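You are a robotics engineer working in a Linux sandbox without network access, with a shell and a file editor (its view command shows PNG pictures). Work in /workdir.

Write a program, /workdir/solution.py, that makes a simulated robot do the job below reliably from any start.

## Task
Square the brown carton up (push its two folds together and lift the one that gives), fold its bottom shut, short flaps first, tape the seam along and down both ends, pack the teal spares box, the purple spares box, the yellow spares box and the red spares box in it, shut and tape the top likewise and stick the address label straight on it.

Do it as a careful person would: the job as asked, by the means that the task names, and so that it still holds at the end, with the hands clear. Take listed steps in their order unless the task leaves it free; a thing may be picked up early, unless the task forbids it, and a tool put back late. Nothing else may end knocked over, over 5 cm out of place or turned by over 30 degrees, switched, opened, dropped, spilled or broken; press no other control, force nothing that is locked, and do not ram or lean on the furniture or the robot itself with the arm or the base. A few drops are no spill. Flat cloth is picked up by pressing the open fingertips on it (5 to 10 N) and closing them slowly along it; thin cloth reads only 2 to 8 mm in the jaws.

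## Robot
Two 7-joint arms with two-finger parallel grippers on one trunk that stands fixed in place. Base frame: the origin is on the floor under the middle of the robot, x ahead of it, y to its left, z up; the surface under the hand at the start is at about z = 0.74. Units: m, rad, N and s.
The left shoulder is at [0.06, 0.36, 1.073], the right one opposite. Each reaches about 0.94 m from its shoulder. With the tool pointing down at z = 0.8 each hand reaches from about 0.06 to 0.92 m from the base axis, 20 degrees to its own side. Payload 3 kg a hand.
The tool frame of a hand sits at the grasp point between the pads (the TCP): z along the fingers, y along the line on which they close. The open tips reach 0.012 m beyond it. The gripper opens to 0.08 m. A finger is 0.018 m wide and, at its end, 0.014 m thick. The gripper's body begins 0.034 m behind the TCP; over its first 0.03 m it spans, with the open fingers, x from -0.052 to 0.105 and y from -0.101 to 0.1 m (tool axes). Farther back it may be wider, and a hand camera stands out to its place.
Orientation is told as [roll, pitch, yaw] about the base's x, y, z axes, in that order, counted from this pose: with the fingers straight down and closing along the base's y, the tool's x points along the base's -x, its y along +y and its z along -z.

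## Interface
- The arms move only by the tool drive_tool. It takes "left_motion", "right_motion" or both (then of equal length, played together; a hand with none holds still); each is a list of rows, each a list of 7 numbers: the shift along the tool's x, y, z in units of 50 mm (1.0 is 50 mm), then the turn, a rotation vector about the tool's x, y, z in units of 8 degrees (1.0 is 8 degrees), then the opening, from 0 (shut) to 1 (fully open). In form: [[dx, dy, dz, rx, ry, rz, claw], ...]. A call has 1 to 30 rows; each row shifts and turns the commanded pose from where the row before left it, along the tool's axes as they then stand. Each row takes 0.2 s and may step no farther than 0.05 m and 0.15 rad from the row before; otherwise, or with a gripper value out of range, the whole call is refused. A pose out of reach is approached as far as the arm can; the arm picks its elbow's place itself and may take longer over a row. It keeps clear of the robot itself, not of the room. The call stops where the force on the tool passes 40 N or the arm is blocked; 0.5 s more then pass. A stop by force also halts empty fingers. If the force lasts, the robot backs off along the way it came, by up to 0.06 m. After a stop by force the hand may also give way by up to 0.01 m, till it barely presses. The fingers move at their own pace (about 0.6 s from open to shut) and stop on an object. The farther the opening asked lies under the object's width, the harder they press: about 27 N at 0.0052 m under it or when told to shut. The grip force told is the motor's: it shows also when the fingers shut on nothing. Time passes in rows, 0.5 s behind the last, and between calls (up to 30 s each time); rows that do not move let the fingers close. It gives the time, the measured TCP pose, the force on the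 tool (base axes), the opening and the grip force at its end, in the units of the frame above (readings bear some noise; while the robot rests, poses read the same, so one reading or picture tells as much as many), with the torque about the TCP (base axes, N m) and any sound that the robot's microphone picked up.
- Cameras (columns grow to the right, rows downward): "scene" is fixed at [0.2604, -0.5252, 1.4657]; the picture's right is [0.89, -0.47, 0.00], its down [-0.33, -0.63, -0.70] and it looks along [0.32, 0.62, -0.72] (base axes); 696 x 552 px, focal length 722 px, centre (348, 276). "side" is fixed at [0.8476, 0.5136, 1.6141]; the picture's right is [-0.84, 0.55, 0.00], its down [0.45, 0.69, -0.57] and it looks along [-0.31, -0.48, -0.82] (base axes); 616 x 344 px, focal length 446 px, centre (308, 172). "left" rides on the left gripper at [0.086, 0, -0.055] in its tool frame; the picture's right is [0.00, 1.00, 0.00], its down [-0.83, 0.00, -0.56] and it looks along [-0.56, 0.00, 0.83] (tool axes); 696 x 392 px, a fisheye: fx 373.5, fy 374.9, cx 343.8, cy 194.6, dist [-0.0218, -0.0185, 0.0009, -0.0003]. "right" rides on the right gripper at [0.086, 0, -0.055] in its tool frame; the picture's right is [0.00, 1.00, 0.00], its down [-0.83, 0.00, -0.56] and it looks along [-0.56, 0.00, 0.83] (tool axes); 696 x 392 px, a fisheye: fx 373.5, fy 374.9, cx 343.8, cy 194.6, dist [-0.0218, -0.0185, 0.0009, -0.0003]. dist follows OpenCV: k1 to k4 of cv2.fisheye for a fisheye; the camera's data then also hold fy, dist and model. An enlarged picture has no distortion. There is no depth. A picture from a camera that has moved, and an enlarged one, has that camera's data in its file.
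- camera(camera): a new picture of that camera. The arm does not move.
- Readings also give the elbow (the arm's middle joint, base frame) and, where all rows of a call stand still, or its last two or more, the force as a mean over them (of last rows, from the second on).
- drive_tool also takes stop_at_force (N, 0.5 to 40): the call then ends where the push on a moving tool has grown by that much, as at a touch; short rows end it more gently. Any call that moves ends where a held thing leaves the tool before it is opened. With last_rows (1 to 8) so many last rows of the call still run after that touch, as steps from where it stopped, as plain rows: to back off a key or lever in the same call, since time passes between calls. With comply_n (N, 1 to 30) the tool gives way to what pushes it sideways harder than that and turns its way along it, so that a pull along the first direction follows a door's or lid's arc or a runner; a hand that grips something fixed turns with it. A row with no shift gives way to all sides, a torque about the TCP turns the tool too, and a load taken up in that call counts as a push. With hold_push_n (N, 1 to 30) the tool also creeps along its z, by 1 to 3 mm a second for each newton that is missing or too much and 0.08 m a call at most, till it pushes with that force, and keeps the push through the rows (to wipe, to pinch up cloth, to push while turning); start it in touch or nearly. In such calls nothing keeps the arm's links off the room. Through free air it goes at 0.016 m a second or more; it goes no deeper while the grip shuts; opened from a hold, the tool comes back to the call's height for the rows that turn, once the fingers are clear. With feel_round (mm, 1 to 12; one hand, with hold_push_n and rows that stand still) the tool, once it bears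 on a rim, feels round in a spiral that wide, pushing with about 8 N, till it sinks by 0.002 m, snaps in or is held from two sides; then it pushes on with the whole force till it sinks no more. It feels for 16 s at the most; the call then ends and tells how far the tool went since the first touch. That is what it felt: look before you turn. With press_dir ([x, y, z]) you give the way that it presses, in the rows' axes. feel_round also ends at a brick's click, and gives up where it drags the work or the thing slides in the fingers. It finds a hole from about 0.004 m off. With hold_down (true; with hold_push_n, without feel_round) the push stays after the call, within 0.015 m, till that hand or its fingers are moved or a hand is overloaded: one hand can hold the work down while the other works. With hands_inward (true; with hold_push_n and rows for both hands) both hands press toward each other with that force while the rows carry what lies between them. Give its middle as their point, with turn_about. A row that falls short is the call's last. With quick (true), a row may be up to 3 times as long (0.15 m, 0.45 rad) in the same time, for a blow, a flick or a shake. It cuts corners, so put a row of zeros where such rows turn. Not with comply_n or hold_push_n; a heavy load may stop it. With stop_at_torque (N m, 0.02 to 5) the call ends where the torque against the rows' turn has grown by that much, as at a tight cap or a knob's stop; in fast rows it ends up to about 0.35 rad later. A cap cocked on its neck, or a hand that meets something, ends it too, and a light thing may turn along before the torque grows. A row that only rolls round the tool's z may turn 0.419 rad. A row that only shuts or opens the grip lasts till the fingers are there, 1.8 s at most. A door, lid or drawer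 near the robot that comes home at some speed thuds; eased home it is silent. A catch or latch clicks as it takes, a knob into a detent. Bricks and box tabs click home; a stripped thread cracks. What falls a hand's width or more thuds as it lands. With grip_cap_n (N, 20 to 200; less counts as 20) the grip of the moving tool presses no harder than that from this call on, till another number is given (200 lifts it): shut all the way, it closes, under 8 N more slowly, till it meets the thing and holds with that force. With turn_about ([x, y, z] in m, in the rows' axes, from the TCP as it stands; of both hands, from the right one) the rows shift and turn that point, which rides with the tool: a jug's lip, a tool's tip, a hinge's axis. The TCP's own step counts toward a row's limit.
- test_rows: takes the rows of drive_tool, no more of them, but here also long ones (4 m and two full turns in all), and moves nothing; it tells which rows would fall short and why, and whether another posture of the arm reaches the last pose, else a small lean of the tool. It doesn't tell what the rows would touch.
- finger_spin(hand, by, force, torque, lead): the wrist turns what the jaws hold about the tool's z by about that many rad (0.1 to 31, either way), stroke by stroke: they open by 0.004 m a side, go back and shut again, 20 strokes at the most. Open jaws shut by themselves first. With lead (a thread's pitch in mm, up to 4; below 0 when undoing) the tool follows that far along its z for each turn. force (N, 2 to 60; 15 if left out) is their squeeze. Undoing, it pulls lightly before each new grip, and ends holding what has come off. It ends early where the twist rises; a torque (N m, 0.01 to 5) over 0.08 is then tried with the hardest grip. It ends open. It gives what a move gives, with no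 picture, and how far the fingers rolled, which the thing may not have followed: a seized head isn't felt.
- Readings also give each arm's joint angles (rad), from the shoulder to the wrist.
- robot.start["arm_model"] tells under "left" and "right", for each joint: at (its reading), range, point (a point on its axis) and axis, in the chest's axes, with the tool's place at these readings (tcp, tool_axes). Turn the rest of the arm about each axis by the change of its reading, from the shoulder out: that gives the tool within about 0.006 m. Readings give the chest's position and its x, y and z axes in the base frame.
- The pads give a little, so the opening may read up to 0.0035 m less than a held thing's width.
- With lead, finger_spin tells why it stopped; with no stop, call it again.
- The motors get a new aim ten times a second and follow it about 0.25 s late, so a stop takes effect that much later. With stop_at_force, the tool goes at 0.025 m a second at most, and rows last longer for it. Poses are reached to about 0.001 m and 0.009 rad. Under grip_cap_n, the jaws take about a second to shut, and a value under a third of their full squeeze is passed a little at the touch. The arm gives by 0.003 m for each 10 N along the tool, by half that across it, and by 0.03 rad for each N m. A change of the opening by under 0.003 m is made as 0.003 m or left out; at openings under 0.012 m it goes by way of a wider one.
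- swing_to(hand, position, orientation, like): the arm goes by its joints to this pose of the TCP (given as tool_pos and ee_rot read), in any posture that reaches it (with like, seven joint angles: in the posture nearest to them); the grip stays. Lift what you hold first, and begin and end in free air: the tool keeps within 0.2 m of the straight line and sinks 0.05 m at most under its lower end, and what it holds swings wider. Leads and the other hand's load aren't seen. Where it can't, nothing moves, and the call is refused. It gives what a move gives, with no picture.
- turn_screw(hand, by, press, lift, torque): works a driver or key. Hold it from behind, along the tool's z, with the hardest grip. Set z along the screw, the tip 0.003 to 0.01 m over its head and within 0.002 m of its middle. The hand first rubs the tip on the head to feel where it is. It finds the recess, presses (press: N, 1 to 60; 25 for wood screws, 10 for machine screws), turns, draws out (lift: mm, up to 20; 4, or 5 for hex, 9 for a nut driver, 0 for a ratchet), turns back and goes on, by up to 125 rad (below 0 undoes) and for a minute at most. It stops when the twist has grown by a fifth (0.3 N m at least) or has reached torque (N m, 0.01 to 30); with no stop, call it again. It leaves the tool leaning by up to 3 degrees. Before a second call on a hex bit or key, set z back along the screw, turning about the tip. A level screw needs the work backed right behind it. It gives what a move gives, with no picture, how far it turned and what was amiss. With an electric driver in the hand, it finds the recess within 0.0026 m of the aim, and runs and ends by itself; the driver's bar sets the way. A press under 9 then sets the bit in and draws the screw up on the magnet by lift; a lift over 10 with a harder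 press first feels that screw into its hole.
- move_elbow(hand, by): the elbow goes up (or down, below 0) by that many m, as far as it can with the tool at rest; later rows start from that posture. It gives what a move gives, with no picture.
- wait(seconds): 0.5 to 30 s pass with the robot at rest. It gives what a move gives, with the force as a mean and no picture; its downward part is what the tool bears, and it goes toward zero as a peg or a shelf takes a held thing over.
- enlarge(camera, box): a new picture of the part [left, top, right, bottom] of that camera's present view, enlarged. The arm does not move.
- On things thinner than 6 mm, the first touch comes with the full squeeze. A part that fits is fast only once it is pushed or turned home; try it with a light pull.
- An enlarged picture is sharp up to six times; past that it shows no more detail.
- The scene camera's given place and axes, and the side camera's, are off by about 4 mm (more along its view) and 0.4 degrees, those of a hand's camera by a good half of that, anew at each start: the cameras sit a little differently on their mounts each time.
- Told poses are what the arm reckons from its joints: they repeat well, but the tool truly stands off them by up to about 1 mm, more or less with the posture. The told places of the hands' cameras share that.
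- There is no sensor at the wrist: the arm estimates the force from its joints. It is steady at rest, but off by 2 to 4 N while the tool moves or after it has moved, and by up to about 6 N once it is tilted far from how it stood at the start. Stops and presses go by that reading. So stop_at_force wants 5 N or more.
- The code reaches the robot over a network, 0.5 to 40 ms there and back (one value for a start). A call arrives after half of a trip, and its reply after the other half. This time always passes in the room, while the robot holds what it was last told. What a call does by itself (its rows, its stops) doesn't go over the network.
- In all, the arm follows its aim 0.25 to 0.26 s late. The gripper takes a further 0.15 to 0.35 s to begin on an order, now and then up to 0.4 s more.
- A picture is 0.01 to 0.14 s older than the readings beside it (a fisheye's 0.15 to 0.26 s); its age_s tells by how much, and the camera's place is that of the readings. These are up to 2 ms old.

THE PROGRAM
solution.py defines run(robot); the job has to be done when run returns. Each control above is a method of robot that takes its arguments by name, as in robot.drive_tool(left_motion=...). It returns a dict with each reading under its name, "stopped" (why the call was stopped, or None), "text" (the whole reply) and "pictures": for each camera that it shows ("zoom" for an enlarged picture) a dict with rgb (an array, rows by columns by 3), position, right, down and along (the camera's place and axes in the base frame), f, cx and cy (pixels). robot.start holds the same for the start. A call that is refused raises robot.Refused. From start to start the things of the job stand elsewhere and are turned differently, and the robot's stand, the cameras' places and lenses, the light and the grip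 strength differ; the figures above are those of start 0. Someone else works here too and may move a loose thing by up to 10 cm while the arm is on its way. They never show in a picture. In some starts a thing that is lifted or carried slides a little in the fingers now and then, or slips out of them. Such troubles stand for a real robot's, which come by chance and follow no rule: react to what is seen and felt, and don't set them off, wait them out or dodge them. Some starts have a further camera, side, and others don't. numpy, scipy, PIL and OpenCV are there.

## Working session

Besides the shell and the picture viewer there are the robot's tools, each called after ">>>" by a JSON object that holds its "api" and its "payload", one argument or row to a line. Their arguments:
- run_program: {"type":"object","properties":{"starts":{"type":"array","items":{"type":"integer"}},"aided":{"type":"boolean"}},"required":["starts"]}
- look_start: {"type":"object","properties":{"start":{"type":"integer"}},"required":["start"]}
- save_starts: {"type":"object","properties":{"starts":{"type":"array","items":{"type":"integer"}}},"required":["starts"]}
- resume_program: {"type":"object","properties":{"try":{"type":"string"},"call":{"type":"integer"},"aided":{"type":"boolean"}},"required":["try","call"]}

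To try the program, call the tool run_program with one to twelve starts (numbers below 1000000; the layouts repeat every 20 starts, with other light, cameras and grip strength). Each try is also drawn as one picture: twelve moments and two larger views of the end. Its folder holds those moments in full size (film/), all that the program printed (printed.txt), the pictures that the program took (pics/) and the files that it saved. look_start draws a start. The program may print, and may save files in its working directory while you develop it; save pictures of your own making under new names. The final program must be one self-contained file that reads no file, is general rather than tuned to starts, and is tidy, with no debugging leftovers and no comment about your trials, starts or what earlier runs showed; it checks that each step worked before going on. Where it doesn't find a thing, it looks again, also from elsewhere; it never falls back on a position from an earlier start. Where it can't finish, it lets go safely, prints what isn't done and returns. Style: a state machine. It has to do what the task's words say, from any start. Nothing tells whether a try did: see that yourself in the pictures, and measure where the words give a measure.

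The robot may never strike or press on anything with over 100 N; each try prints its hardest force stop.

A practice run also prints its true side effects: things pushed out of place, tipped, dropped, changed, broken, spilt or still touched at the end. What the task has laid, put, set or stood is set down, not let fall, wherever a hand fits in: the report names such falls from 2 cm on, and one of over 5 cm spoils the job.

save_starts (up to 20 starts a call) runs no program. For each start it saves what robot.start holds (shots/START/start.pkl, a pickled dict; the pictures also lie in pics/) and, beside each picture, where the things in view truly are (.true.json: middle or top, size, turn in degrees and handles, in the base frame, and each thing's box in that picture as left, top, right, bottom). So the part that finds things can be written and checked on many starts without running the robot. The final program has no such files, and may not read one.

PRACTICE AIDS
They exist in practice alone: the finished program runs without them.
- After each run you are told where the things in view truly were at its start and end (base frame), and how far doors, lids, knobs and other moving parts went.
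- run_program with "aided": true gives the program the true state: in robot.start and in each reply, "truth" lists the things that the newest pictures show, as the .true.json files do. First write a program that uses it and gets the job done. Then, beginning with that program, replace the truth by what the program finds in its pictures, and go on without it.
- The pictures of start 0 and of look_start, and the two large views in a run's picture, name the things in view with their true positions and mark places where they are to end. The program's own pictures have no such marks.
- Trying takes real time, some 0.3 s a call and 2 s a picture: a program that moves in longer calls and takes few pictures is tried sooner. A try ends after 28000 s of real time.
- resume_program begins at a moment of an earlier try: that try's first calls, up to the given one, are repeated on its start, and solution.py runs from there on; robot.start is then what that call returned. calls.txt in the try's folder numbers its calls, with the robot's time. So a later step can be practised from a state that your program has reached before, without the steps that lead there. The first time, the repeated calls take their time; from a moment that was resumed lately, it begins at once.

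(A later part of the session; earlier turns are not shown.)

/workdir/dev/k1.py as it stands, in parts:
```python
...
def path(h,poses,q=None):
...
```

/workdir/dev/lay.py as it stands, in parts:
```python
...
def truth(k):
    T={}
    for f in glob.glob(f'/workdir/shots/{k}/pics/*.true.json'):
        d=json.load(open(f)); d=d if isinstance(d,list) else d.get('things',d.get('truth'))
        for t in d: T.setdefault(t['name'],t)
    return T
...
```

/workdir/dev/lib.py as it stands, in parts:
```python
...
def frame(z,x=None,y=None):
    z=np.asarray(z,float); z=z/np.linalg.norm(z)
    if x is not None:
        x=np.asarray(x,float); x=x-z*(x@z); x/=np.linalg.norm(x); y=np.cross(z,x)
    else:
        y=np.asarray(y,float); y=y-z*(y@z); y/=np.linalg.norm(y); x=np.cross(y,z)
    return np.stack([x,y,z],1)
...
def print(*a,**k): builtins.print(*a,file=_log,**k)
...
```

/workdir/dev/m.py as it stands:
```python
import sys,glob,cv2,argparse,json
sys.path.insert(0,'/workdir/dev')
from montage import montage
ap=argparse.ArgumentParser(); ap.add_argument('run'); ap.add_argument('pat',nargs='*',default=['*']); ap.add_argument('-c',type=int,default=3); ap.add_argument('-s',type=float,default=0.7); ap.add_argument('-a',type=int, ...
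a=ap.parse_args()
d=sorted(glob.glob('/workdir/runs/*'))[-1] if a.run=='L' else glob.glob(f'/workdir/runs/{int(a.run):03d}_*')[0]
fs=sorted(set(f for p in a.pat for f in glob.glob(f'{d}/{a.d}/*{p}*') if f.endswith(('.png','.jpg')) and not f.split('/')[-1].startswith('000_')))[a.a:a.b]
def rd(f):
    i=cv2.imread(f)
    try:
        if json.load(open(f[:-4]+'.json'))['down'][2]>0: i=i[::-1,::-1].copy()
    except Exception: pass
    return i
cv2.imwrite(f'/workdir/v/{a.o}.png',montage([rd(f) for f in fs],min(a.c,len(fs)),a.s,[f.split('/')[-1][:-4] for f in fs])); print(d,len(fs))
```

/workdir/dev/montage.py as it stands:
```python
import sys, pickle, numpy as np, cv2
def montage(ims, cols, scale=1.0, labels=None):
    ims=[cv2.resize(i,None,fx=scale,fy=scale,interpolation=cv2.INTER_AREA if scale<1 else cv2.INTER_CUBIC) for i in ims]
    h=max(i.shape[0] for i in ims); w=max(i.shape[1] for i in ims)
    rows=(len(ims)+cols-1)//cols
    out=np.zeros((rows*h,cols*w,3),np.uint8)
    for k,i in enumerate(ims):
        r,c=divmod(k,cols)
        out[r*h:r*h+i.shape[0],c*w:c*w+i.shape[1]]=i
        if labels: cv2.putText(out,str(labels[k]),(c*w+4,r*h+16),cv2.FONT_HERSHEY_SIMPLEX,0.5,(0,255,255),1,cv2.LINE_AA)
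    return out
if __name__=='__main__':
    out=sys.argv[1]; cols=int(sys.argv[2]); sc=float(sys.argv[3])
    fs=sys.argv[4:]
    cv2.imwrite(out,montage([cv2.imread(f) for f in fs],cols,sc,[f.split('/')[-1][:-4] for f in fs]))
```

View /workdir/start0/pics/000_scene.png

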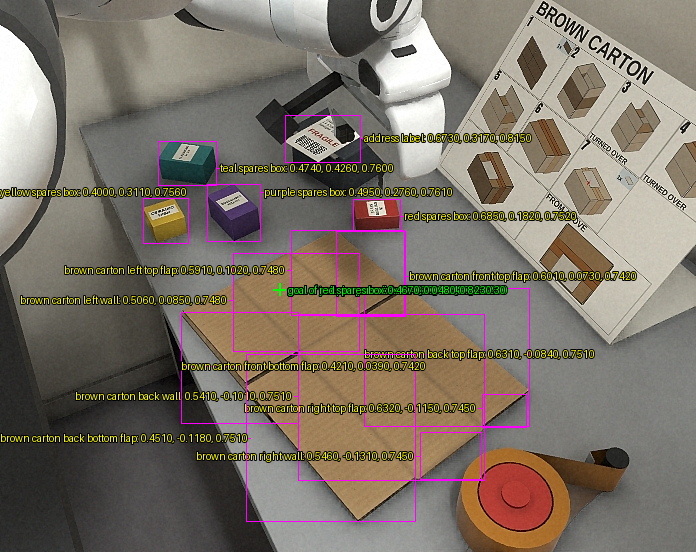

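```bash
cd /workdir; python3 -c "
import sys; sys.path.insert(0,'dev')
import cv2,numpy as np
from montage import montage
ims=[];n=[]
for k in (0,1,2,4,5,9,12,15):
    for c in ('right','left'):
        ims.append(cv2.imread(f'shots/{k}/pics/000_{c}.png')[::-1,::-1].copy()); n.append(f'{k}{c}')
cv2.imwrite('v/m.png',montage(ims,4,0.6,n))
from lay import truth
for k in range(20):
    T=truth(k); g=T.get('red tape gun'); print(k, g and (g['centre'],g['yaw'],g['size']), [ (n,t.get('centre'),t.get('size'),t.get('yaw')) for n,t in T.items() if 'feed' in n][:1])
print([n for n in truth(19)])
"
```

```text
0 None []
1 None []
2 ([0.662, -0.431, 0.769], 6.0, [0.307, 0.125, 0.058]) []
3 None []
4 None []
5 None []
6 None []
7 None []
8 None [('label feeder', [0.724, 0.414, 0.777], [0.12, 0.118, 0.075], -102.0)]
9 None [('label feeder', [0.582, 0.171, 0.777], [0.12, 0.118, 0.075], -78.0)]
10 None []
11 None []
12 None []
13 None []
14 None []
15 ([0.617, -0.388, 0.769], -2.0, [0.307, 0.125, 0.058]) [('label feeder', [0.695, 0.215, 0.777], [0.12, 0.118, 0.075], -83.0)]
16 None []
17 ([0.709, -0.461, 0.769], 3.0, [0.307, 0.125, 0.058]) []
18 None [('label feeder', [0.764, 0.213, 0.777], [0.12, 0.118, 0.075], -74.0)]
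19 ([0.604, -0.441, 0.769], 10.0, [0.307, 0.125, 0.058]) []
['brown carton', 'teal spares box', 'brown carton inside', 'purple spares box', 'yellow spares box', 'red spares box', 'address label', 'brown carton back wall', 'brown carton back top flap', 'brown carton back bottom flap', 'brown carton front top flap', 'brown carton left wall', 'brown carton left top flap', 'red tape gun', 'brown carton front bottom flap', 'brown carton left bottom flap']
```

View /workdir/v/m.png

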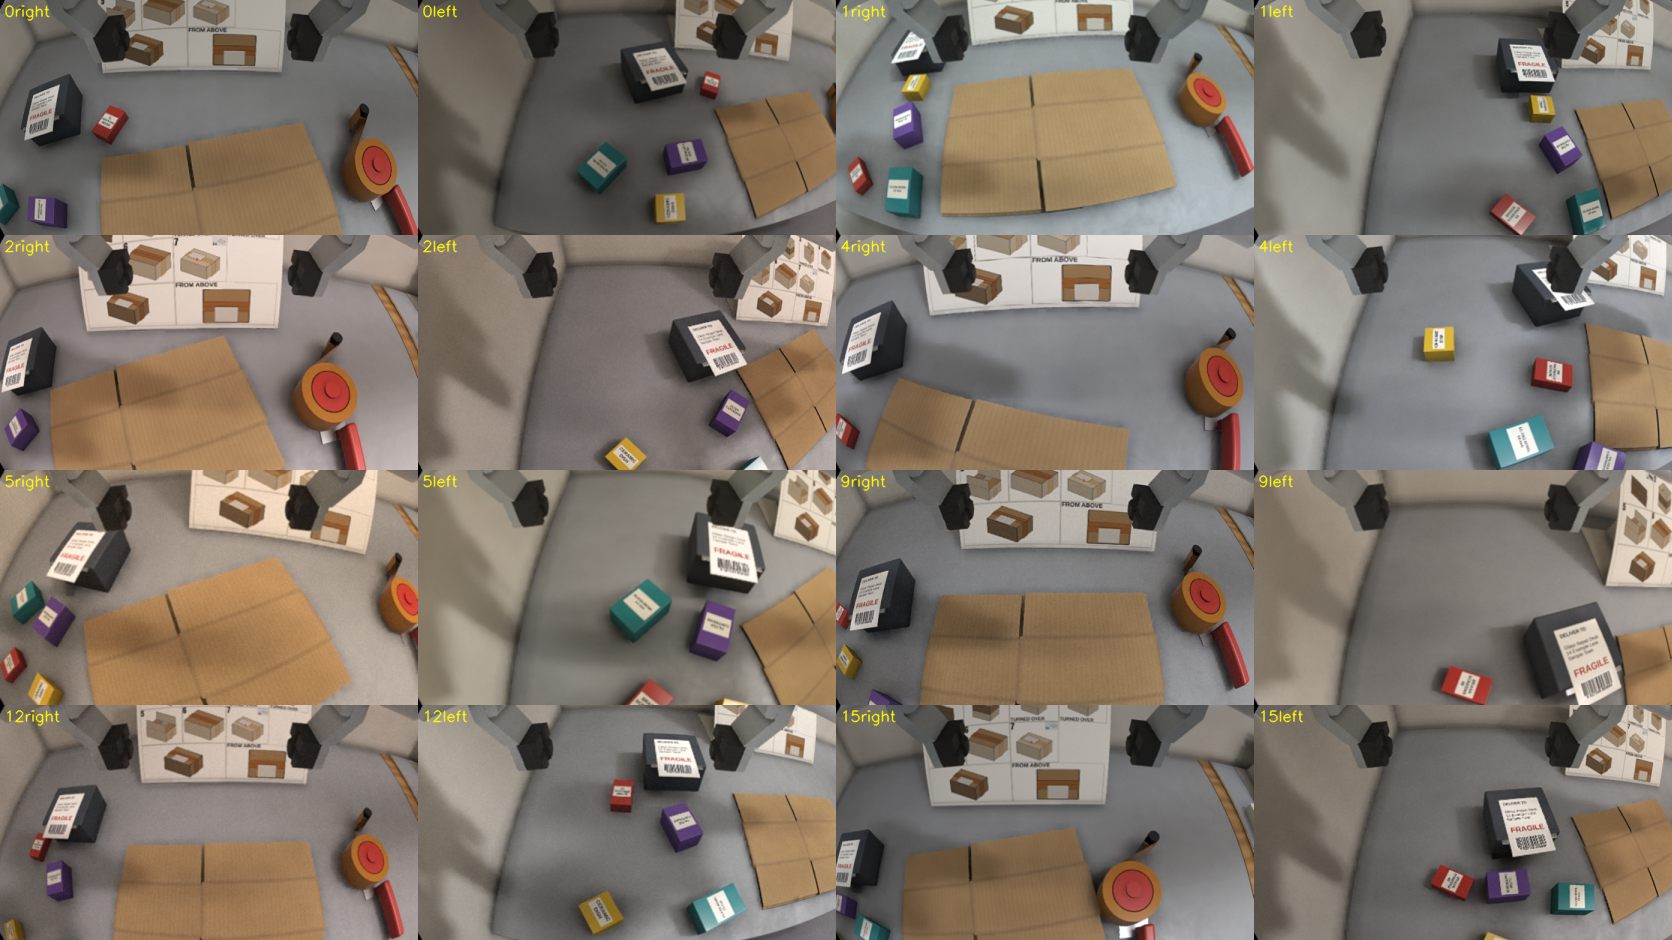

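```bash
mkdir -p /workdir/src; cd /workdir/src
cat > p1_base.py <<'EOF'
"""Square up, tape, pack and label a folding carton with two arms.

The job is a state machine (class Job). Things are found with the hand cameras,
by fitting the outlines of simple solids to the pictures, and each state checks
its result by sight, force or sound before it names the next one.
"""
from collections import namedtuple

import cv2
import numpy as np
from scipy.optimize import least_squares
from scipy.spatial.transform import Rotation

# ------------------------------------------------------------------ geometry

HANDS = ('left', 'right')
SIDE = {'left': 1, 'right': -1}
TABLE = 0.74
UP = np.array([0.0, 0.0, 1.0])
DOWN = np.diag([-1.0, 1.0, -1.0])       # tool axes with the fingers straight down
TIP = 0.012                             # from the TCP to the fingertips
OPENING = 0.08

Goal = namedtuple('Goal', 'p R grip', defaults=(None, None, None))


def vec(*values):
    return np.array(values, float)


def sin(degrees):
    return np.sin(np.radians(degrees))


def cos(degrees):
    return np.cos(np.radians(degrees))


def rx(a):
    return np.array([[1, 0, 0], [0, cos(a), -sin(a)], [0, sin(a), cos(a)]])


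def ry(a):
    return np.array([[cos(a), 0, sin(a)], [0, 1, 0], [-sin(a), 0, cos(a)]])


def rz(a):
    return np.array([[cos(a), -sin(a), 0], [sin(a), cos(a), 0], [0, 0, 1]])


def wrap(angle, period=360):
    return (angle + period / 2) % period - period / 2


def heading(v):
    return np.degrees(np.arctan2(v[1], v[0]))


def at_height(p, z):
    return vec(p[0], p[1], z)


class Frame:
    """An upright frame: frame(x, y, z) is that point in base coordinates."""

    def __init__(self, x, y, yaw, z=TABLE):
        self.origin = vec(x, y, z)
        self.yaw = yaw
        self.R = rz(yaw)

    def __call__(self, x=0.0, y=0.0, z=0.0):
        return self.origin + self.R @ vec(x, y, z)

    def raised(self, height):
        return Frame(*self.origin[:2], self.yaw, TABLE + height)

    def to_base(self, points):
        return points @ self.R.T + self.origin

    def to_local(self, points):
        return (points - self.origin) @ self.R


class Trouble(Exception):
    """A step did not go as planned."""


# ---------------------------------------------------------------------- arms

class Arms:
    """Turns goals in the base frame into the rows of drive_tool."""

    READY_JOINTS = vec(0.3, 0.3, -0.4, 2.0, 0.1, 0.9, 0.0)

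    def __init__(self, robot):
        self.robot = robot
        self.reading = robot.start
        self.aim = {hand: self.pose(hand) for hand in HANDS}
        self.grip = {hand: min(1.0, self.width(hand) / OPENING) for hand in HANDS}
        self.heard = ''

    def pose(self, hand):
        turn = Rotation.from_euler('xyz', self.reading[hand + '_ee_rot']).as_matrix()
        return np.array(self.reading[hand + '_tool_pos']), turn @ DOWN

    def force(self, hand):
        return np.array(self.reading[hand + '_force'])

    def torque(self, hand):
        return np.array(self.reading[hand + '_wrist_torque'])

    def width(self, hand):
        return self.reading[hand + '_grip_width']

    def joints(self, hand):
        return np.array(self.reading[hand + '_joint angles'])

    def note(self, reply):
        self.reading = reply
        self.heard += ''.join(line for line in reply['text'].split('\n')
                              if line.startswith('heard'))

    def rows_to(self, goals, step, turn):
        """Rows through the goals; the hands pass their k-th goals together."""
        rows = {hand: [] for hand in goals}
        for k in range(max(map(len, goals.values()))):
            legs, count = {}, 1
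            for hand, path in goals.items():
                goal = path[min(k, len(path) - 1)]
                p, R = self.aim[hand]
                q = p if goal.p is None else goal.p
                Q = R if goal.R is None else goal.R
                if goal.grip is not None:
                    self.grip[hand] = float(goal.grip)
                spin = Rotation.from_matrix(R.T @ Q).as_rotvec(degrees=True)
                legs[hand] = R, q - p, spin
                count = max(count, np.linalg.norm(q - p) / step, np.linalg.norm(spin) / turn)
                self.aim[hand] = q, Q
            count = int(np.ceil(count - 1e-6))
            for hand, (R, shift, spin) in legs.items():
                part = Rotation.from_rotvec(spin / count, degrees=True).as_matrix()
                for _ in range(count):
                    row = np.r_[R.T @ shift / 0.05, spin / 8] / count
                    rows[hand].append(row.tolist() + [self.grip[hand]])
                    R = R @ part
        return rows

    def move(self, left=None, right=None, step=0.04, turn=7.0, hold=0, touch=None):
        """Go through the goals. With touch (N), stop there and return True."""
        goals = {hand: path if isinstance(path, list) else [path]
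                 for hand, path in zip(HANDS, (left, right)) if path is not None}
        rows = self.rows_to(goals, step, turn)
        for hand in rows:
            rows[hand] += [[0.0] * 6 + [self.grip[hand]]] * hold
        options = {} if touch is None else {'stop_at_force': touch}
        for first in range(0, max(map(len, rows.values())), 30):
            motion = {hand + '_motion': rows[hand][first:first + 30] for hand in rows}
            self.note(self.robot.drive_tool(**motion, **options))
            stopped = self.reading['stopped']
            if stopped or 'out of reach' in self.reading['text']:
                self.settle(*rows)
                if touch and stopped and 'limit' not in stopped:
                    return True
                raise Trouble(stopped or 'a pose was out of reach')
        return False

    def go(self, hand, path, **options):
        return self.move(**{hand: path}, **options)

    def both(self, pairs, **options):
        """Move along a list of (left goal, right goal)."""
        return self.move([a for a, _ in pairs], [b for _, b in pairs], **options)

    def shifted(self, hand, shift):
        return Goal(self.aim[hand][0] + shift)

    def settle(self, *hands):
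        """Count the next moves from where the hands really are."""
        for hand in hands:
            self.aim[hand] = self.pose(hand)

    def wait(self, seconds):
        self.note(self.robot.wait(seconds=seconds))

    def raise_elbow(self, hand):
        self.note(self.robot.move_elbow(hand=hand, by=0.2))

    def ready(self, hand):
        """Swing an empty hand to its own side, in the arm's usual posture."""
        s = SIDE[hand]
        like = self.READY_JOINTS * vec(s, 1, s, 1, s, 1, 1)
        place = vec(0.56, s * 0.3, 1.08)
        self.note(self.robot.swing_to(hand=hand, position=place.tolist(),
                                      orientation=[0.0, 0.0, 0.0], like=like.tolist()))
        self.aim[hand] = place, DOWN


EOF
cat > p2_vision.py <<'EOF'
# -------------------------------------------------------------------- vision

CAMERA = vec(0.086, 0.0, -0.055)        # a hand's camera in its tool frame
CAMERA_TILT = 34.3


def viewpoint(target, distance, yaw, tilt):
    """The goal from which the camera faces yaw and sees target, tilt off vertical."""
    R = rz(yaw) @ ry(CAMERA_TILT - 5 - tilt) @ DOWN
    sight = rz(yaw) @ vec(sin(tilt), 0, -cos(tilt))
    return Goal(target - distance * sight - R @ CAMERA, R, 1.0)


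EOF
cat > build.py <<'EOF'
import glob
s=''.join(open(f).read() for f in sorted(glob.glob('/workdir/src/p[0-9]_*.py')))
open('/workdir/dev/sol.py','w').write(s.rstrip('\n')+'\n')
EOF
python3 build.py
cat > /workdir/solution.py <<'EOF'
import sys; sys.path.insert(0,'/workdir/dev')
from sol import *
import pickle
def run(robot):
    a=Arms(robot); out=[]; T={}
    def shoot():
        for h in HANDS:
            r=robot.camera(camera=h); out.append((h,r['pictures'][h]))
            for t in r.get('truth') or []: T.setdefault(t['name'],t)
    for (yl,yr,d,wl,wr) in ((0.3,-0.2,0.45,0,0),(0.18,-0.25,0.36,-85,-70),(0.22,-0.2,0.36,85,85)):
        a.move(viewpoint(vec(0.57,yl,TABLE),d,wl,12),viewpoint(vec(0.57,yr,TABLE),d,wr,12),hold=1); shoot()
        print(np.round(a.joints('left'),1),a.reading['left_elbow'],np.round(a.joints('right'),1))
    pickle.dump((out,T),open('survey.pkl','wb'))
EOF
```

```text
(no output)
```

>>> {"api": "run_program", "payload": {
  "starts": [1,2,4,9,15],
  "aided": true
}}

```text
start 1: the program ran to its end; ended at 11 s after 9 calls; force stops 0; side effects: none; picture: runs/071_start1/film.png
truly, at the start (base frame, m): brown carton middle [0.577, -0.007, 0.742], turned -83.0 degrees; teal spares box middle [0.458, 0.153, 0.76], turned -83.0 degrees; brown carton inside top [0.533, -0.012, 0.823], turned -83.0 degrees; purple spares box middle [0.585, 0.186, 0.761], turned 115.0 degrees; yellow spares box middle [0.684, 0.206, 0.756], turned 177.0 degrees; red spares box middle [0.471, 0.288, 0.752], turned -43.0 degrees; address label middle [0.766, 0.226, 0.815], turned -88.0 degrees; brown carton front bottom flap middle [0.487, -0.017, 0.742], turned to 0.0 degrees (shut 90.0, open 0.0); brown carton left bottom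 flap middle [0.487, 0.013, 0.748], turned to 0.0 degrees (shut 90.0, open 0.0); brown carton back bottom flap middle [0.505, -0.176, 0.751], turned to 0.0 degrees (shut 90.0, open 0.0); brown carton left wall middle [0.574, 0.023, 0.748], turned to 2.0 degrees (shut 90.0, open 0.0); brown carton right bottom flap middle [0.513, -0.206, 0.745], turned to -0.0 degrees (shut 90.0, open 0.0); brown carton back wall middle [0.596, -0.165, 0.751], turned to 178.0 degrees (shut 90.0, open 0.0); brown carton right wall middle [0.599, -0.196, 0.745], turned to 2.0 degrees (shut 90.0, open 0.0); brown carton left top flap middle [0.661, 0.033, 0.748], turned to 0.0 degrees (shut 90.0, open 0.0); brown carton front top flap middle [0.668, 0.004, 0.742], turned to 0.0 degrees (shut 90.0, open 0.0)
truly, at the end (base frame, m): brown carton middle [0.577, -0.007, 0.742], turned -83.0 degrees; teal spares box middle [0.458, 0.153, 0.76], turned -83.0 degrees; brown carton inside top [0.533, -0.012, 0.823], turned -83.0 degrees; purple spares box middle [0.585, 0.186, 0.761], turned 115.0 degrees; yellow spares box middle [0.684, 0.206, 0.756], turned 177.0 degrees; red spares box middle [0.471, 0.288, 0.752], turned -43.0 degrees; address label middle [0.766, 0.226, 0.815], turned -88.0 degrees; brown carton back wall middle [0.596, -0.165, 0.751], turned to 178.0 degrees (shut 90.0, open 0.0); brown carton right wall middle [0.599, -0.196, 0.745], turned to 2.0 degrees (shut 90.0, open 0.0); brown carton back bottom flap middle [0.505, -0.176, 0.751], turned to 0.0 degrees (shut 90.0, open 0.0); brown carton right bottom flap middle [0.513, -0.206, 0.745], turned to -0.0 degrees (shut 90.0, open 0.0); brown carton back top flap middle [0.687, -0.155, 0.751], turned to 0.0 degrees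 (shut 90.0, open 0.0); brown carton right top flap middle [0.686, -0.185, 0.745], turned to -0.0 degrees (shut 90.0, open 0.0); brown carton left wall middle [0.574, 0.023, 0.748], turned to 2.0 degrees (shut 90.0, open 0.0); red tape gun middle [0.613, -0.422, 0.769], turned 13.0 degrees; label feeder middle [0.792, 0.227, 0.777], turned -88.0 degrees
truly, parts that move: brown carton front bottom flap turns from 90 (shut) to 0 (open) degrees: 0 at the start, 0 to 0 on the way, 0 at the end; brown carton left bottom flap turns from 90 (shut) to 0 (open) degrees: 0 at the start, 0 to 0 on the way, 0 at the end; brown carton back bottom flap turns from 90 (shut) to 0 (open) degrees: 0 at the start, 0 to 0 on the way, 0 at the end; brown carton left wall turns from 90 (shut) to 0 (open) degrees: 2 at the start, 2 to 2 on the way, 2 at the end; brown carton right bottom flap turns from 90 (shut) to 0 (open) degrees: -0 at the start, -0 to -0 on the way, -0 at the end; brown carton back wall turns from 90 (shut) to 0 (open) degrees: 178 at the start, 178 to 178 on the way, 178 at the end; brown carton right wall turns from 90 (shut) to 0 (open) degrees: 2 at the start, 2 to 2 on the way, 2 at the end; brown carton left top flap turns from 90 (shut) to 0 (open) degrees: 0 at the start, 0 to 0 on the way, 0 at the end
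[ 0.1 -0.   0.   2.   0.   1.5  0.1] [0.135, 0.3509, 1.391] [ 0.4  0.  -0.1  1.9  0.1  1.5  0.3]
[ 0.2  0.1  0.2  2.1 -0.3  1.1 -0.9] [0.1691, 0.32, 1.3781] [ 0.3  0.  -0.1  2.2  0.3  1.   1.2]
[0.2 0.  0.  2.2 0.4 0.9 1.4] [0.1419, 0.343, 1.3891] [ 0.3  0.1  0.1  2.1 -0.3  1.1 -1. ]

start 2: the program ran to its end; ended at 11 s after 9 calls; force stops 0; side effects: none; picture: runs/071_start2/film.png
truly, at the start (base frame, m): brown carton middle [0.623, -0.043, 0.742], turned -70.0 degrees; teal spares box middle [0.466, 0.112, 0.76], turned -63.0 degrees; brown carton inside top [0.581, -0.059, 0.823], turned -70.0 degrees; purple spares box middle [0.603, 0.148, 0.761], turned -128.0 degrees; yellow spares box middle [0.533, 0.342, 0.756], turned -135.0 degrees; red spares box middle [0.463, 0.212, 0.752], turned -95.0 degrees; address label middle [0.721, 0.169, 0.815], turned -73.0 degrees; brown carton back wall middle [0.678, -0.193, 0.751], turned to 178.0 degrees (shut 90.0, open 0.0); brown carton back bottom flap middle [0.592, -0.225, 0.751], turned to 0.0 degrees (shut 90.0, open 0.0); brown carton right wall middle [0.688, -0.222, 0.745], turned to 2.0 degrees (shut 90.0, open 0.0); brown carton right bottom flap middle [0.606, -0.252, 0.745], turned to -0.0 degrees (shut 90.0, open 0.0); brown carton back top flap middle [0.764, -0.162, 0.751], turned to 0.0 degrees (shut 90.0, open 0.0); brown carton right top flap middle [0.77, -0.191, 0.745], turned to -0.0 degrees (shut 90.0, open 0.0); red tape gun middle [0.662, -0.431, 0.769], turned 6.0 degrees; brown carton front bottom flap middle [0.537, -0.075, 0.742], turned to 0.0 degrees (shut 90.0, open 0.0); brown carton left wall middle [0.612, -0.015, 0.748], turned to 2.0 degrees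 (shut 90.0, open 0.0)
truly, at the end (base frame, m): brown carton middle [0.623, -0.043, 0.742], turned -70.0 degrees; teal spares box middle [0.466, 0.112, 0.76], turned -63.0 degrees; brown carton inside top [0.581, -0.059, 0.823], turned -70.0 degrees; purple spares box middle [0.603, 0.148, 0.761], turned -128.0 degrees; yellow spares box middle [0.533, 0.342, 0.756], turned -135.0 degrees; red spares box middle [0.463, 0.212, 0.752], turned -95.0 degrees; address label middle [0.721, 0.169, 0.815], turned -73.0 degrees; brown carton back bottom flap middle [0.592, -0.225, 0.751], turned to 0.0 degrees (shut 90.0, open 0.0); brown carton right bottom flap middle [0.606, -0.252, 0.745], turned to -0.0 degrees (shut 90.0, open 0.0); brown carton back wall middle [0.678, -0.193, 0.751], turned to 178.0 degrees (shut 90.0, open 0.0); brown carton right wall middle [0.688, -0.222, 0.745], turned to 2.0 degrees (shut 90.0, open 0.0); label feeder middle [0.746, 0.177, 0.777], turned -73.0 degrees; brown carton front bottom flap middle [0.537, -0.075, 0.742], turned to 0.0 degrees (shut 90.0, open 0.0); brown carton left bottom flap middle [0.53, -0.045, 0.748], turned to 0.0 degrees (shut 90.0, open 0.0); brown carton back top flap middle [0.764, -0.162, 0.751], turned to 0.0 degrees (shut 90.0, open 0.0); brown carton left wall middle [0.612, -0.015, 0.748], turned to 2.0 degrees (shut 90.0, open 0.0)
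truly, parts that move: brown carton back wall turns from 90 (shut) to 0 (open) degrees: 178 at the start, 178 to 178 on the way, 178 at the end; brown carton back bottom flap turns from 90 (shut) to 0 (open) degrees: 0 at the start, 0 to 0 on the way, 0 at the end; brown carton right wall turns from 90 (shut) to 0 (open) degrees: 2 at the start, 2 to 2 on the way, 2 at the end; brown carton right bottom flap turns from 90 (shut) to 0 (open) degrees: -0 at the start, -0 to -0 on the way, -0 at the end; brown carton back top flap turns from 90 (shut) to 0 (open) degrees: 0 at the start, 0 to 0 on the way, 0 at the end; brown carton right top flap turns from 90 (shut) to 0 (open) degrees: -0 at the start, -0 to -0 on the way, -0 at the end; brown carton front bottom flap turns from 90 (shut) to 0 (open) degrees: 0 at the start, 0 to 0 on the way, 0 at the end; brown carton left wall turns from 90 (shut) to 0 (open) degrees: 2 at the start, 2 to 2 on the way, 2 at the end
[ 0.  -0.   0.1  2.   0.   1.5  0.1] [0.135, 0.3509, 1.3912] [0.2 0.  0.1 1.9 0.1 1.5 0.3]
[ 0.2  0.1  0.3  2.1 -0.3  1.1 -0.9] [0.17, 0.3211, 1.3781] [0.1 0.  0.  2.2 0.3 1.  1.2]
[0.1 0.  0.1 2.2 0.4 0.9 1.4] [0.143, 0.3428, 1.388] [ 0.2  0.1  0.2  2.1 -0.3  1.1 -0.9]

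start 4: the program ran to its end; ended at 11 s after 9 calls; force stops 0; side effects: none; picture: runs/071_start4/film.png
truly, at the start (base frame, m): brown carton middle [0.526, 0.041, 0.742], turned -102.0 degrees; teal spares box middle [0.444, 0.299, 0.76], turned -165.0 degrees; brown carton inside top [0.482, 0.051, 0.823], turned -102.0 degrees; purple spares box middle [0.394, 0.177, 0.761], turned 153.0 degrees; yellow spares box middle [0.61, 0.413, 0.756], turned 3.0 degrees; red spares box middle [0.551, 0.23, 0.752], turned -14.0 degrees; address label middle [0.702, 0.186, 0.815], turned -72.0 degrees; brown carton back top flap middle [0.582, -0.134, 0.751], turned to 0.0 degrees (shut 90.0, open 0.0); brown carton right top flap middle [0.571, -0.163, 0.745], turned to -0.0 degrees (shut 90.0, open 0.0); brown carton back wall middle [0.492, -0.115, 0.751], turned to 178.0 degrees (shut 90.0, open 0.0); brown carton right wall middle [0.486, -0.145, 0.745], turned to 2.0 degrees (shut 90.0, open 0.0); brown carton front top flap middle [0.615, 0.022, 0.742], turned to 0.0 degrees (shut 90.0, open 0.0); brown carton left top flap middle [0.618, 0.052, 0.748], turned to 0.0 degrees (shut 90.0, open 0.0); brown carton back bottom flap middle [0.403, -0.096, 0.751], turned to 0.0 degrees (shut 90.0, open 0.0); brown carton right bottom flap middle [0.4, -0.126, 0.745], turned to -0.0 degrees (shut 90.0, open 0.0); brown carton left wall middle [0.532, 0.071, 0.748], turned to 2.0 degrees (shut 90.0, open 0.0)
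truly, at the end (base frame, m): teal spares box middle [0.444, 0.299, 0.76], turned -165.0 degrees; brown carton inside top [0.482, 0.051, 0.823], turned -102.0 degrees; purple spares box middle [0.394, 0.177, 0.761], turned 153.0 degrees; yellow spares box middle [0.61, 0.413, 0.756], turned 3.0 degrees; red spares box middle [0.551, 0.23, 0.752], turned -14.0 degrees; address label middle [0.702, 0.186, 0.815], turned -72.0 degrees; brown carton right top flap middle [0.571, -0.163, 0.745], turned to -0.0 degrees (shut 90.0, open 0.0); brown carton back top flap middle [0.582, -0.134, 0.751], turned to 0.0 degrees (shut 90.0, open 0.0); label feeder middle [0.727, 0.194, 0.777], turned -72.0 degrees; brown carton right wall middle [0.486, -0.145, 0.745], turned to 2.0 degrees (shut 90.0, open 0.0); brown carton back wall middle [0.492, -0.115, 0.751], turned to 178.0 degrees (shut 90.0, open 0.0); brown carton left wall middle [0.532, 0.071, 0.748], turned to 2.0 degrees (shut 90.0, open 0.0); brown carton left top flap middle [0.618, 0.052, 0.748], turned to 0.0 degrees (shut 90.0, open 0.0); brown carton left bottom flap middle [0.447, 0.089, 0.748], turned to 0.0 degrees (shut 90.0, open 0.0); brown carton right bottom flap middle [0.4, -0.126, 0.745], turned to -0.0 degrees (shut 90.0, open 0.0); brown carton back bottom flap middle [0.403, -0.096, 0.751], turned to 0.0 degrees (shut 90.0, open 0.0)
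truly, parts that move: brown carton back top flap turns from 90 (shut) to 0 (open) degrees: 0 at the start, 0 to 0 on the way, 0 at the end; brown carton right top flap turns from 90 (shut) to 0 (open) degrees: -0 at the start, -0 to -0 on the way, -0 at the end; brown carton back wall turns from 90 (shut) to 0 (open) degrees: 178 at the start, 178 to 178 on the way, 178 at the end; brown carton right wall turns from 90 (shut) to 0 (open) degrees: 2 at the start, 2 to 2 on the way, 2 at the end; brown carton front top flap turns from 90 (shut) to 0 (open) degrees: 0 at the start, 0 to 0 on the way, 0 at the end; brown carton left top flap turns from 90 (shut) to 0 (open) degrees: 0 at the start, 0 to 0 on the way, 0 at the end; brown carton back bottom flap turns from 90 (shut) to 0 (open) degrees: 0 at the start, 0 to 0 on the way, 0 at the end; brown carton right bottom flap turns from 90 (shut) to 0 (open) degrees: -0 at the start, -0 to -0 on the way, -0 at the end
[ 0.  -0.   0.1  2.   0.   1.5  0.1] [0.1339, 0.3513, 1.3913] [0.2 0.  0.1 1.9 0.1 1.5 0.3]
[ 0.1  0.1  0.3  2.1 -0.3  1.1 -0.9] [0.1698, 0.3219, 1.3782] [0.1 0.  0.  2.2 0.4 1.  1.2]
[0.1 0.  0.1 2.2 0.4 0.9 1.4] [0.143, 0.3431, 1.3879] [ 0.2  0.1  0.2  2.1 -0.3  1.1 -0.9]

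start 9: the program ran to its end; ended at 11 s after 9 calls; force stops 0; side effects: none; picture: runs/071_start9/film.png
truly, at the start (base frame, m): brown carton middle [0.483, -0.061, 0.742], turned -90.0 degrees; teal spares box middle [0.356, 0.342, 0.76], turned -24.0 degrees; brown carton inside top [0.439, -0.061, 0.823], turned -90.0 degrees; purple spares box middle [0.37, 0.115, 0.761], turned -103.0 degrees; yellow spares box middle [0.443, 0.244, 0.756], turned 66.0 degrees; red spares box middle [0.545, 0.331, 0.752], turned 161.0 degrees; address label middle [0.556, 0.165, 0.815], turned -78.0 degrees; brown carton back wall middle [0.482, -0.221, 0.751], turned to 178.0 degrees (shut 90.0, open 0.0); brown carton back top flap middle [0.574, -0.222, 0.751], turned to 0.0 degrees (shut 90.0, open 0.0); brown carton right wall middle [0.482, -0.251, 0.745], turned to 2.0 degrees (shut 90.0, open 0.0); brown carton back bottom flap middle [0.391, -0.221, 0.751], turned to 0.0 degrees (shut 90.0, open 0.0); brown carton left wall middle [0.484, -0.031, 0.748], turned to 2.0 degrees (shut 90.0, open 0.0); label feeder middle [0.582, 0.171, 0.777], turned -78.0 degrees; brown carton right top flap middle [0.57, -0.252, 0.745], turned to -0.0 degrees (shut 90.0, open 0.0); brown carton front top flap middle [0.575, -0.062, 0.742], turned to 0.0 degrees (shut 90.0, open 0.0); brown carton right bottom flap middle [0.395, -0.251, 0.745], turned to -0.0 degrees (shut 90.0, open 0.0)
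truly, at the end (base frame, m): brown carton middle [0.483, -0.061, 0.742], turned -90.0 degrees; teal spares box middle [0.356, 0.342, 0.76], turned -24.0 degrees; brown carton inside top [0.439, -0.061, 0.823], turned -90.0 degrees; purple spares box middle [0.37, 0.115, 0.761], turned -103.0 degrees; yellow spares box middle [0.443, 0.244, 0.756], turned 66.0 degrees; red spares box middle [0.545, 0.331, 0.752], turned 161.0 degrees; address label middle [0.556, 0.165, 0.815], turned -78.0 degrees; label feeder middle [0.582, 0.171, 0.777], turned -78.0 degrees; brown carton back top flap middle [0.574, -0.222, 0.751], turned to 0.0 degrees (shut 90.0, open 0.0); brown carton right top flap middle [0.57, -0.252, 0.745], turned to -0.0 degrees (shut 90.0, open 0.0); brown carton back wall middle [0.482, -0.221, 0.751], turned to 178.0 degrees (shut 90.0, open 0.0); brown carton right wall middle [0.482, -0.251, 0.745], turned to 2.0 degrees (shut 90.0, open 0.0); brown carton front top flap middle [0.575, -0.062, 0.742], turned to 0.0 degrees (shut 90.0, open 0.0); carton leaflet middle [0.824, -0.178, 0.873], turned -91.0 degrees; brown carton back bottom flap middle [0.391, -0.221, 0.751], turned to 0.0 degrees (shut 90.0, open 0.0); brown carton left top flap middle [0.571, -0.032, 0.748], turned to 0.0 degrees (shut 90.0, open 0.0)
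truly, parts that move: brown carton back wall turns from 90 (shut) to 0 (open) degrees: 178 at the start, 178 to 178 on the way, 178 at the end; brown carton back top flap turns from 90 (shut) to 0 (open) degrees: 0 at the start, 0 to 0 on the way, 0 at the end; brown carton right wall turns from 90 (shut) to 0 (open) degrees: 2 at the start, 2 to 2 on the way, 2 at the end; brown carton back bottom flap turns from 90 (shut) to 0 (open) degrees: 0 at the start, 0 to 0 on the way, 0 at the end; brown carton left wall turns from 90 (shut) to 0 (open) degrees: 2 at the start, 2 to 2 on the way, 2 at the end; brown carton right top flap turns from 90 (shut) to 0 (open) degrees: -0 at the start, -0 to -0 on the way, -0 at the end; brown carton front top flap turns from 90 (shut) to 0 (open) degrees: 0 at the start, 0 to 0 on the way, 0 at the end; brown carton right bottom flap turns from 90 (shut) to 0 (open) degrees: -0 at the start, -0 to -0 on the way, -0 at the end
[ 0.1 -0.   0.   2.   0.   1.5  0.1] [0.1362, 0.3509, 1.3911] [0.3 0.  0.  1.9 0.1 1.5 0.3]
[ 0.2  0.1  0.2  2.1 -0.3  1.1 -0.9] [0.1699, 0.32, 1.3782] [ 0.2  0.  -0.1  2.2  0.4  1.   1.2]
[0.2 0.  0.  2.2 0.4 0.9 1.5] [0.1429, 0.3432, 1.3879] [ 0.2  0.1  0.1  2.1 -0.3  1.1 -0.9]

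start 15: the program ran to its end; ended at 11 s after 9 calls; force stops 0; side effects: none; picture: runs/071_start15/film.png
truly, at the start (base frame, m): brown carton middle [0.628, -0.054, 0.742], turned -79.0 degrees; teal spares box middle [0.542, 0.125, 0.76], turned -9.0 degrees; brown carton inside top [0.584, -0.063, 0.823], turned -79.0 degrees; purple spares box middle [0.576, 0.247, 0.761], turned -177.0 degrees; yellow spares box middle [0.466, 0.272, 0.756], turned 155.0 degrees; red spares box middle [0.587, 0.341, 0.752], turned 156.0 degrees; address label middle [0.669, 0.212, 0.815], turned -83.0 degrees; brown carton back wall middle [0.657, -0.212, 0.751], turned to 178.0 degrees (shut 90.0, open 0.0); brown carton back bottom flap middle [0.567, -0.228, 0.751], turned to 0.0 degrees (shut 90.0, open 0.0); brown carton right bottom flap middle [0.576, -0.257, 0.745], turned to -0.0 degrees (shut 90.0, open 0.0); red tape gun middle [0.617, -0.388, 0.769], turned -2.0 degrees; label feeder middle [0.695, 0.215, 0.777], turned -83.0 degrees; brown carton back top flap middle [0.747, -0.195, 0.751], turned to 0.0 degrees (shut 90.0, open 0.0); brown carton right top flap middle [0.748, -0.225, 0.745], turned to -0.0 degrees (shut 90.0, open 0.0); brown carton front bottom flap middle [0.538, -0.071, 0.742], turned to 0.0 degrees (shut 90.0, open 0.0); brown carton left wall middle [0.622, -0.025, 0.748], turned to 2.0 degrees (shut 90.0, open 0.0)
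truly, at the end (base frame, m): brown carton middle [0.628, -0.054, 0.742], turned -79.0 degrees; teal spares box middle [0.542, 0.125, 0.76], turned -9.0 degrees; brown carton inside top [0.584, -0.063, 0.823], turned -79.0 degrees; purple spares box middle [0.576, 0.247, 0.761], turned -177.0 degrees; yellow spares box middle [0.466, 0.272, 0.756], turned 155.0 degrees; red spares box middle [0.587, 0.341, 0.752], turned 156.0 degrees; address label middle [0.669, 0.212, 0.815], turned -83.0 degrees; brown carton back bottom flap middle [0.567, -0.228, 0.751], turned to 0.0 degrees (shut 90.0, open 0.0); label feeder middle [0.695, 0.215, 0.777], turned -83.0 degrees; brown carton right bottom flap middle [0.576, -0.257, 0.745], turned to -0.0 degrees (shut 90.0, open 0.0); brown carton back wall middle [0.657, -0.212, 0.751], turned to 178.0 degrees (shut 90.0, open 0.0); brown carton front bottom flap middle [0.538, -0.071, 0.742], turned to 0.0 degrees (shut 90.0, open 0.0); red tape gun middle [0.617, -0.388, 0.769], turned -2.0 degrees; brown carton left bottom flap middle [0.536, -0.041, 0.748], turned to 0.0 degrees (shut 90.0, open 0.0); brown carton back top flap middle [0.747, -0.195, 0.751], turned to 0.0 degrees (shut 90.0, open 0.0); brown carton right top flap middle [0.748, -0.225, 0.745], turned to -0.0 degrees (shut 90.0, open 0.0)
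truly, parts that move: brown carton back wall turns from 90 (shut) to 0 (open) degrees: 178 at the start, 178 to 178 on the way, 178 at the end; brown carton back bottom flap turns from 90 (shut) to 0 (open) degrees: 0 at the start, 0 to 0 on the way, 0 at the end; brown carton right bottom flap turns from 90 (shut) to 0 (open) degrees: -0 at the start, -0 to -0 on the way, -0 at the end; brown carton back top flap turns from 90 (shut) to 0 (open) degrees: 0 at the start, 0 to 0 on the way, 0 at the end; brown carton right top flap turns from 90 (shut) to 0 (open) degrees: -0 at the start, -0 to -0 on the way, -0 at the end; brown carton front bottom flap turns from 90 (shut) to 0 (open) degrees: 0 at the start, 0 to 0 on the way, 0 at the end; brown carton left wall turns from 90 (shut) to 0 (open) degrees: 2 at the start, 2 to 2 on the way, 2 at the end; brown carton left bottom flap turns from 90 (shut) to 0 (open) degrees: 0 at the start, 0 to 0 on the way, 0 at the end
[ 0.  -0.   0.1  2.   0.   1.5  0.1] [0.1339, 0.3512, 1.3909] [0.2 0.  0.1 1.9 0.1 1.5 0.3]
[ 0.2  0.1  0.2  2.1 -0.3  1.1 -0.9] [0.1691, 0.322, 1.3778] [0.1 0.  0.  2.2 0.4 1.  1.2]
[0.1 0.  0.1 2.2 0.4 0.9 1.4] [0.142, 0.3431, 1.389] [ 0.2  0.1  0.2  2.1 -0.3  1.1 -0.9]
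```

```bash
cd /workdir; python3 dev/m.py 71 -c 2 -s 1.0; ls runs/071_start1 runs/071_start1/pics | head -30
```

```text
/workdir/runs/071_start4 6
runs/071_start1:
calls.txt
film
film.png
pics
printed.txt
solution.py
survey.pkl

runs/071_start1/pics:
000_left.json
000_left.png
000_right.json
000_right.png
000_scene.json
000_scene.png
000_side.json
000_side.png
002_left.json
002_left.png
003_right.json
003_right.png
006_left.json
006_left.png
007_right.json
007_right.png
010_left.json
010_left.png
011_right.json
011_right.png
```

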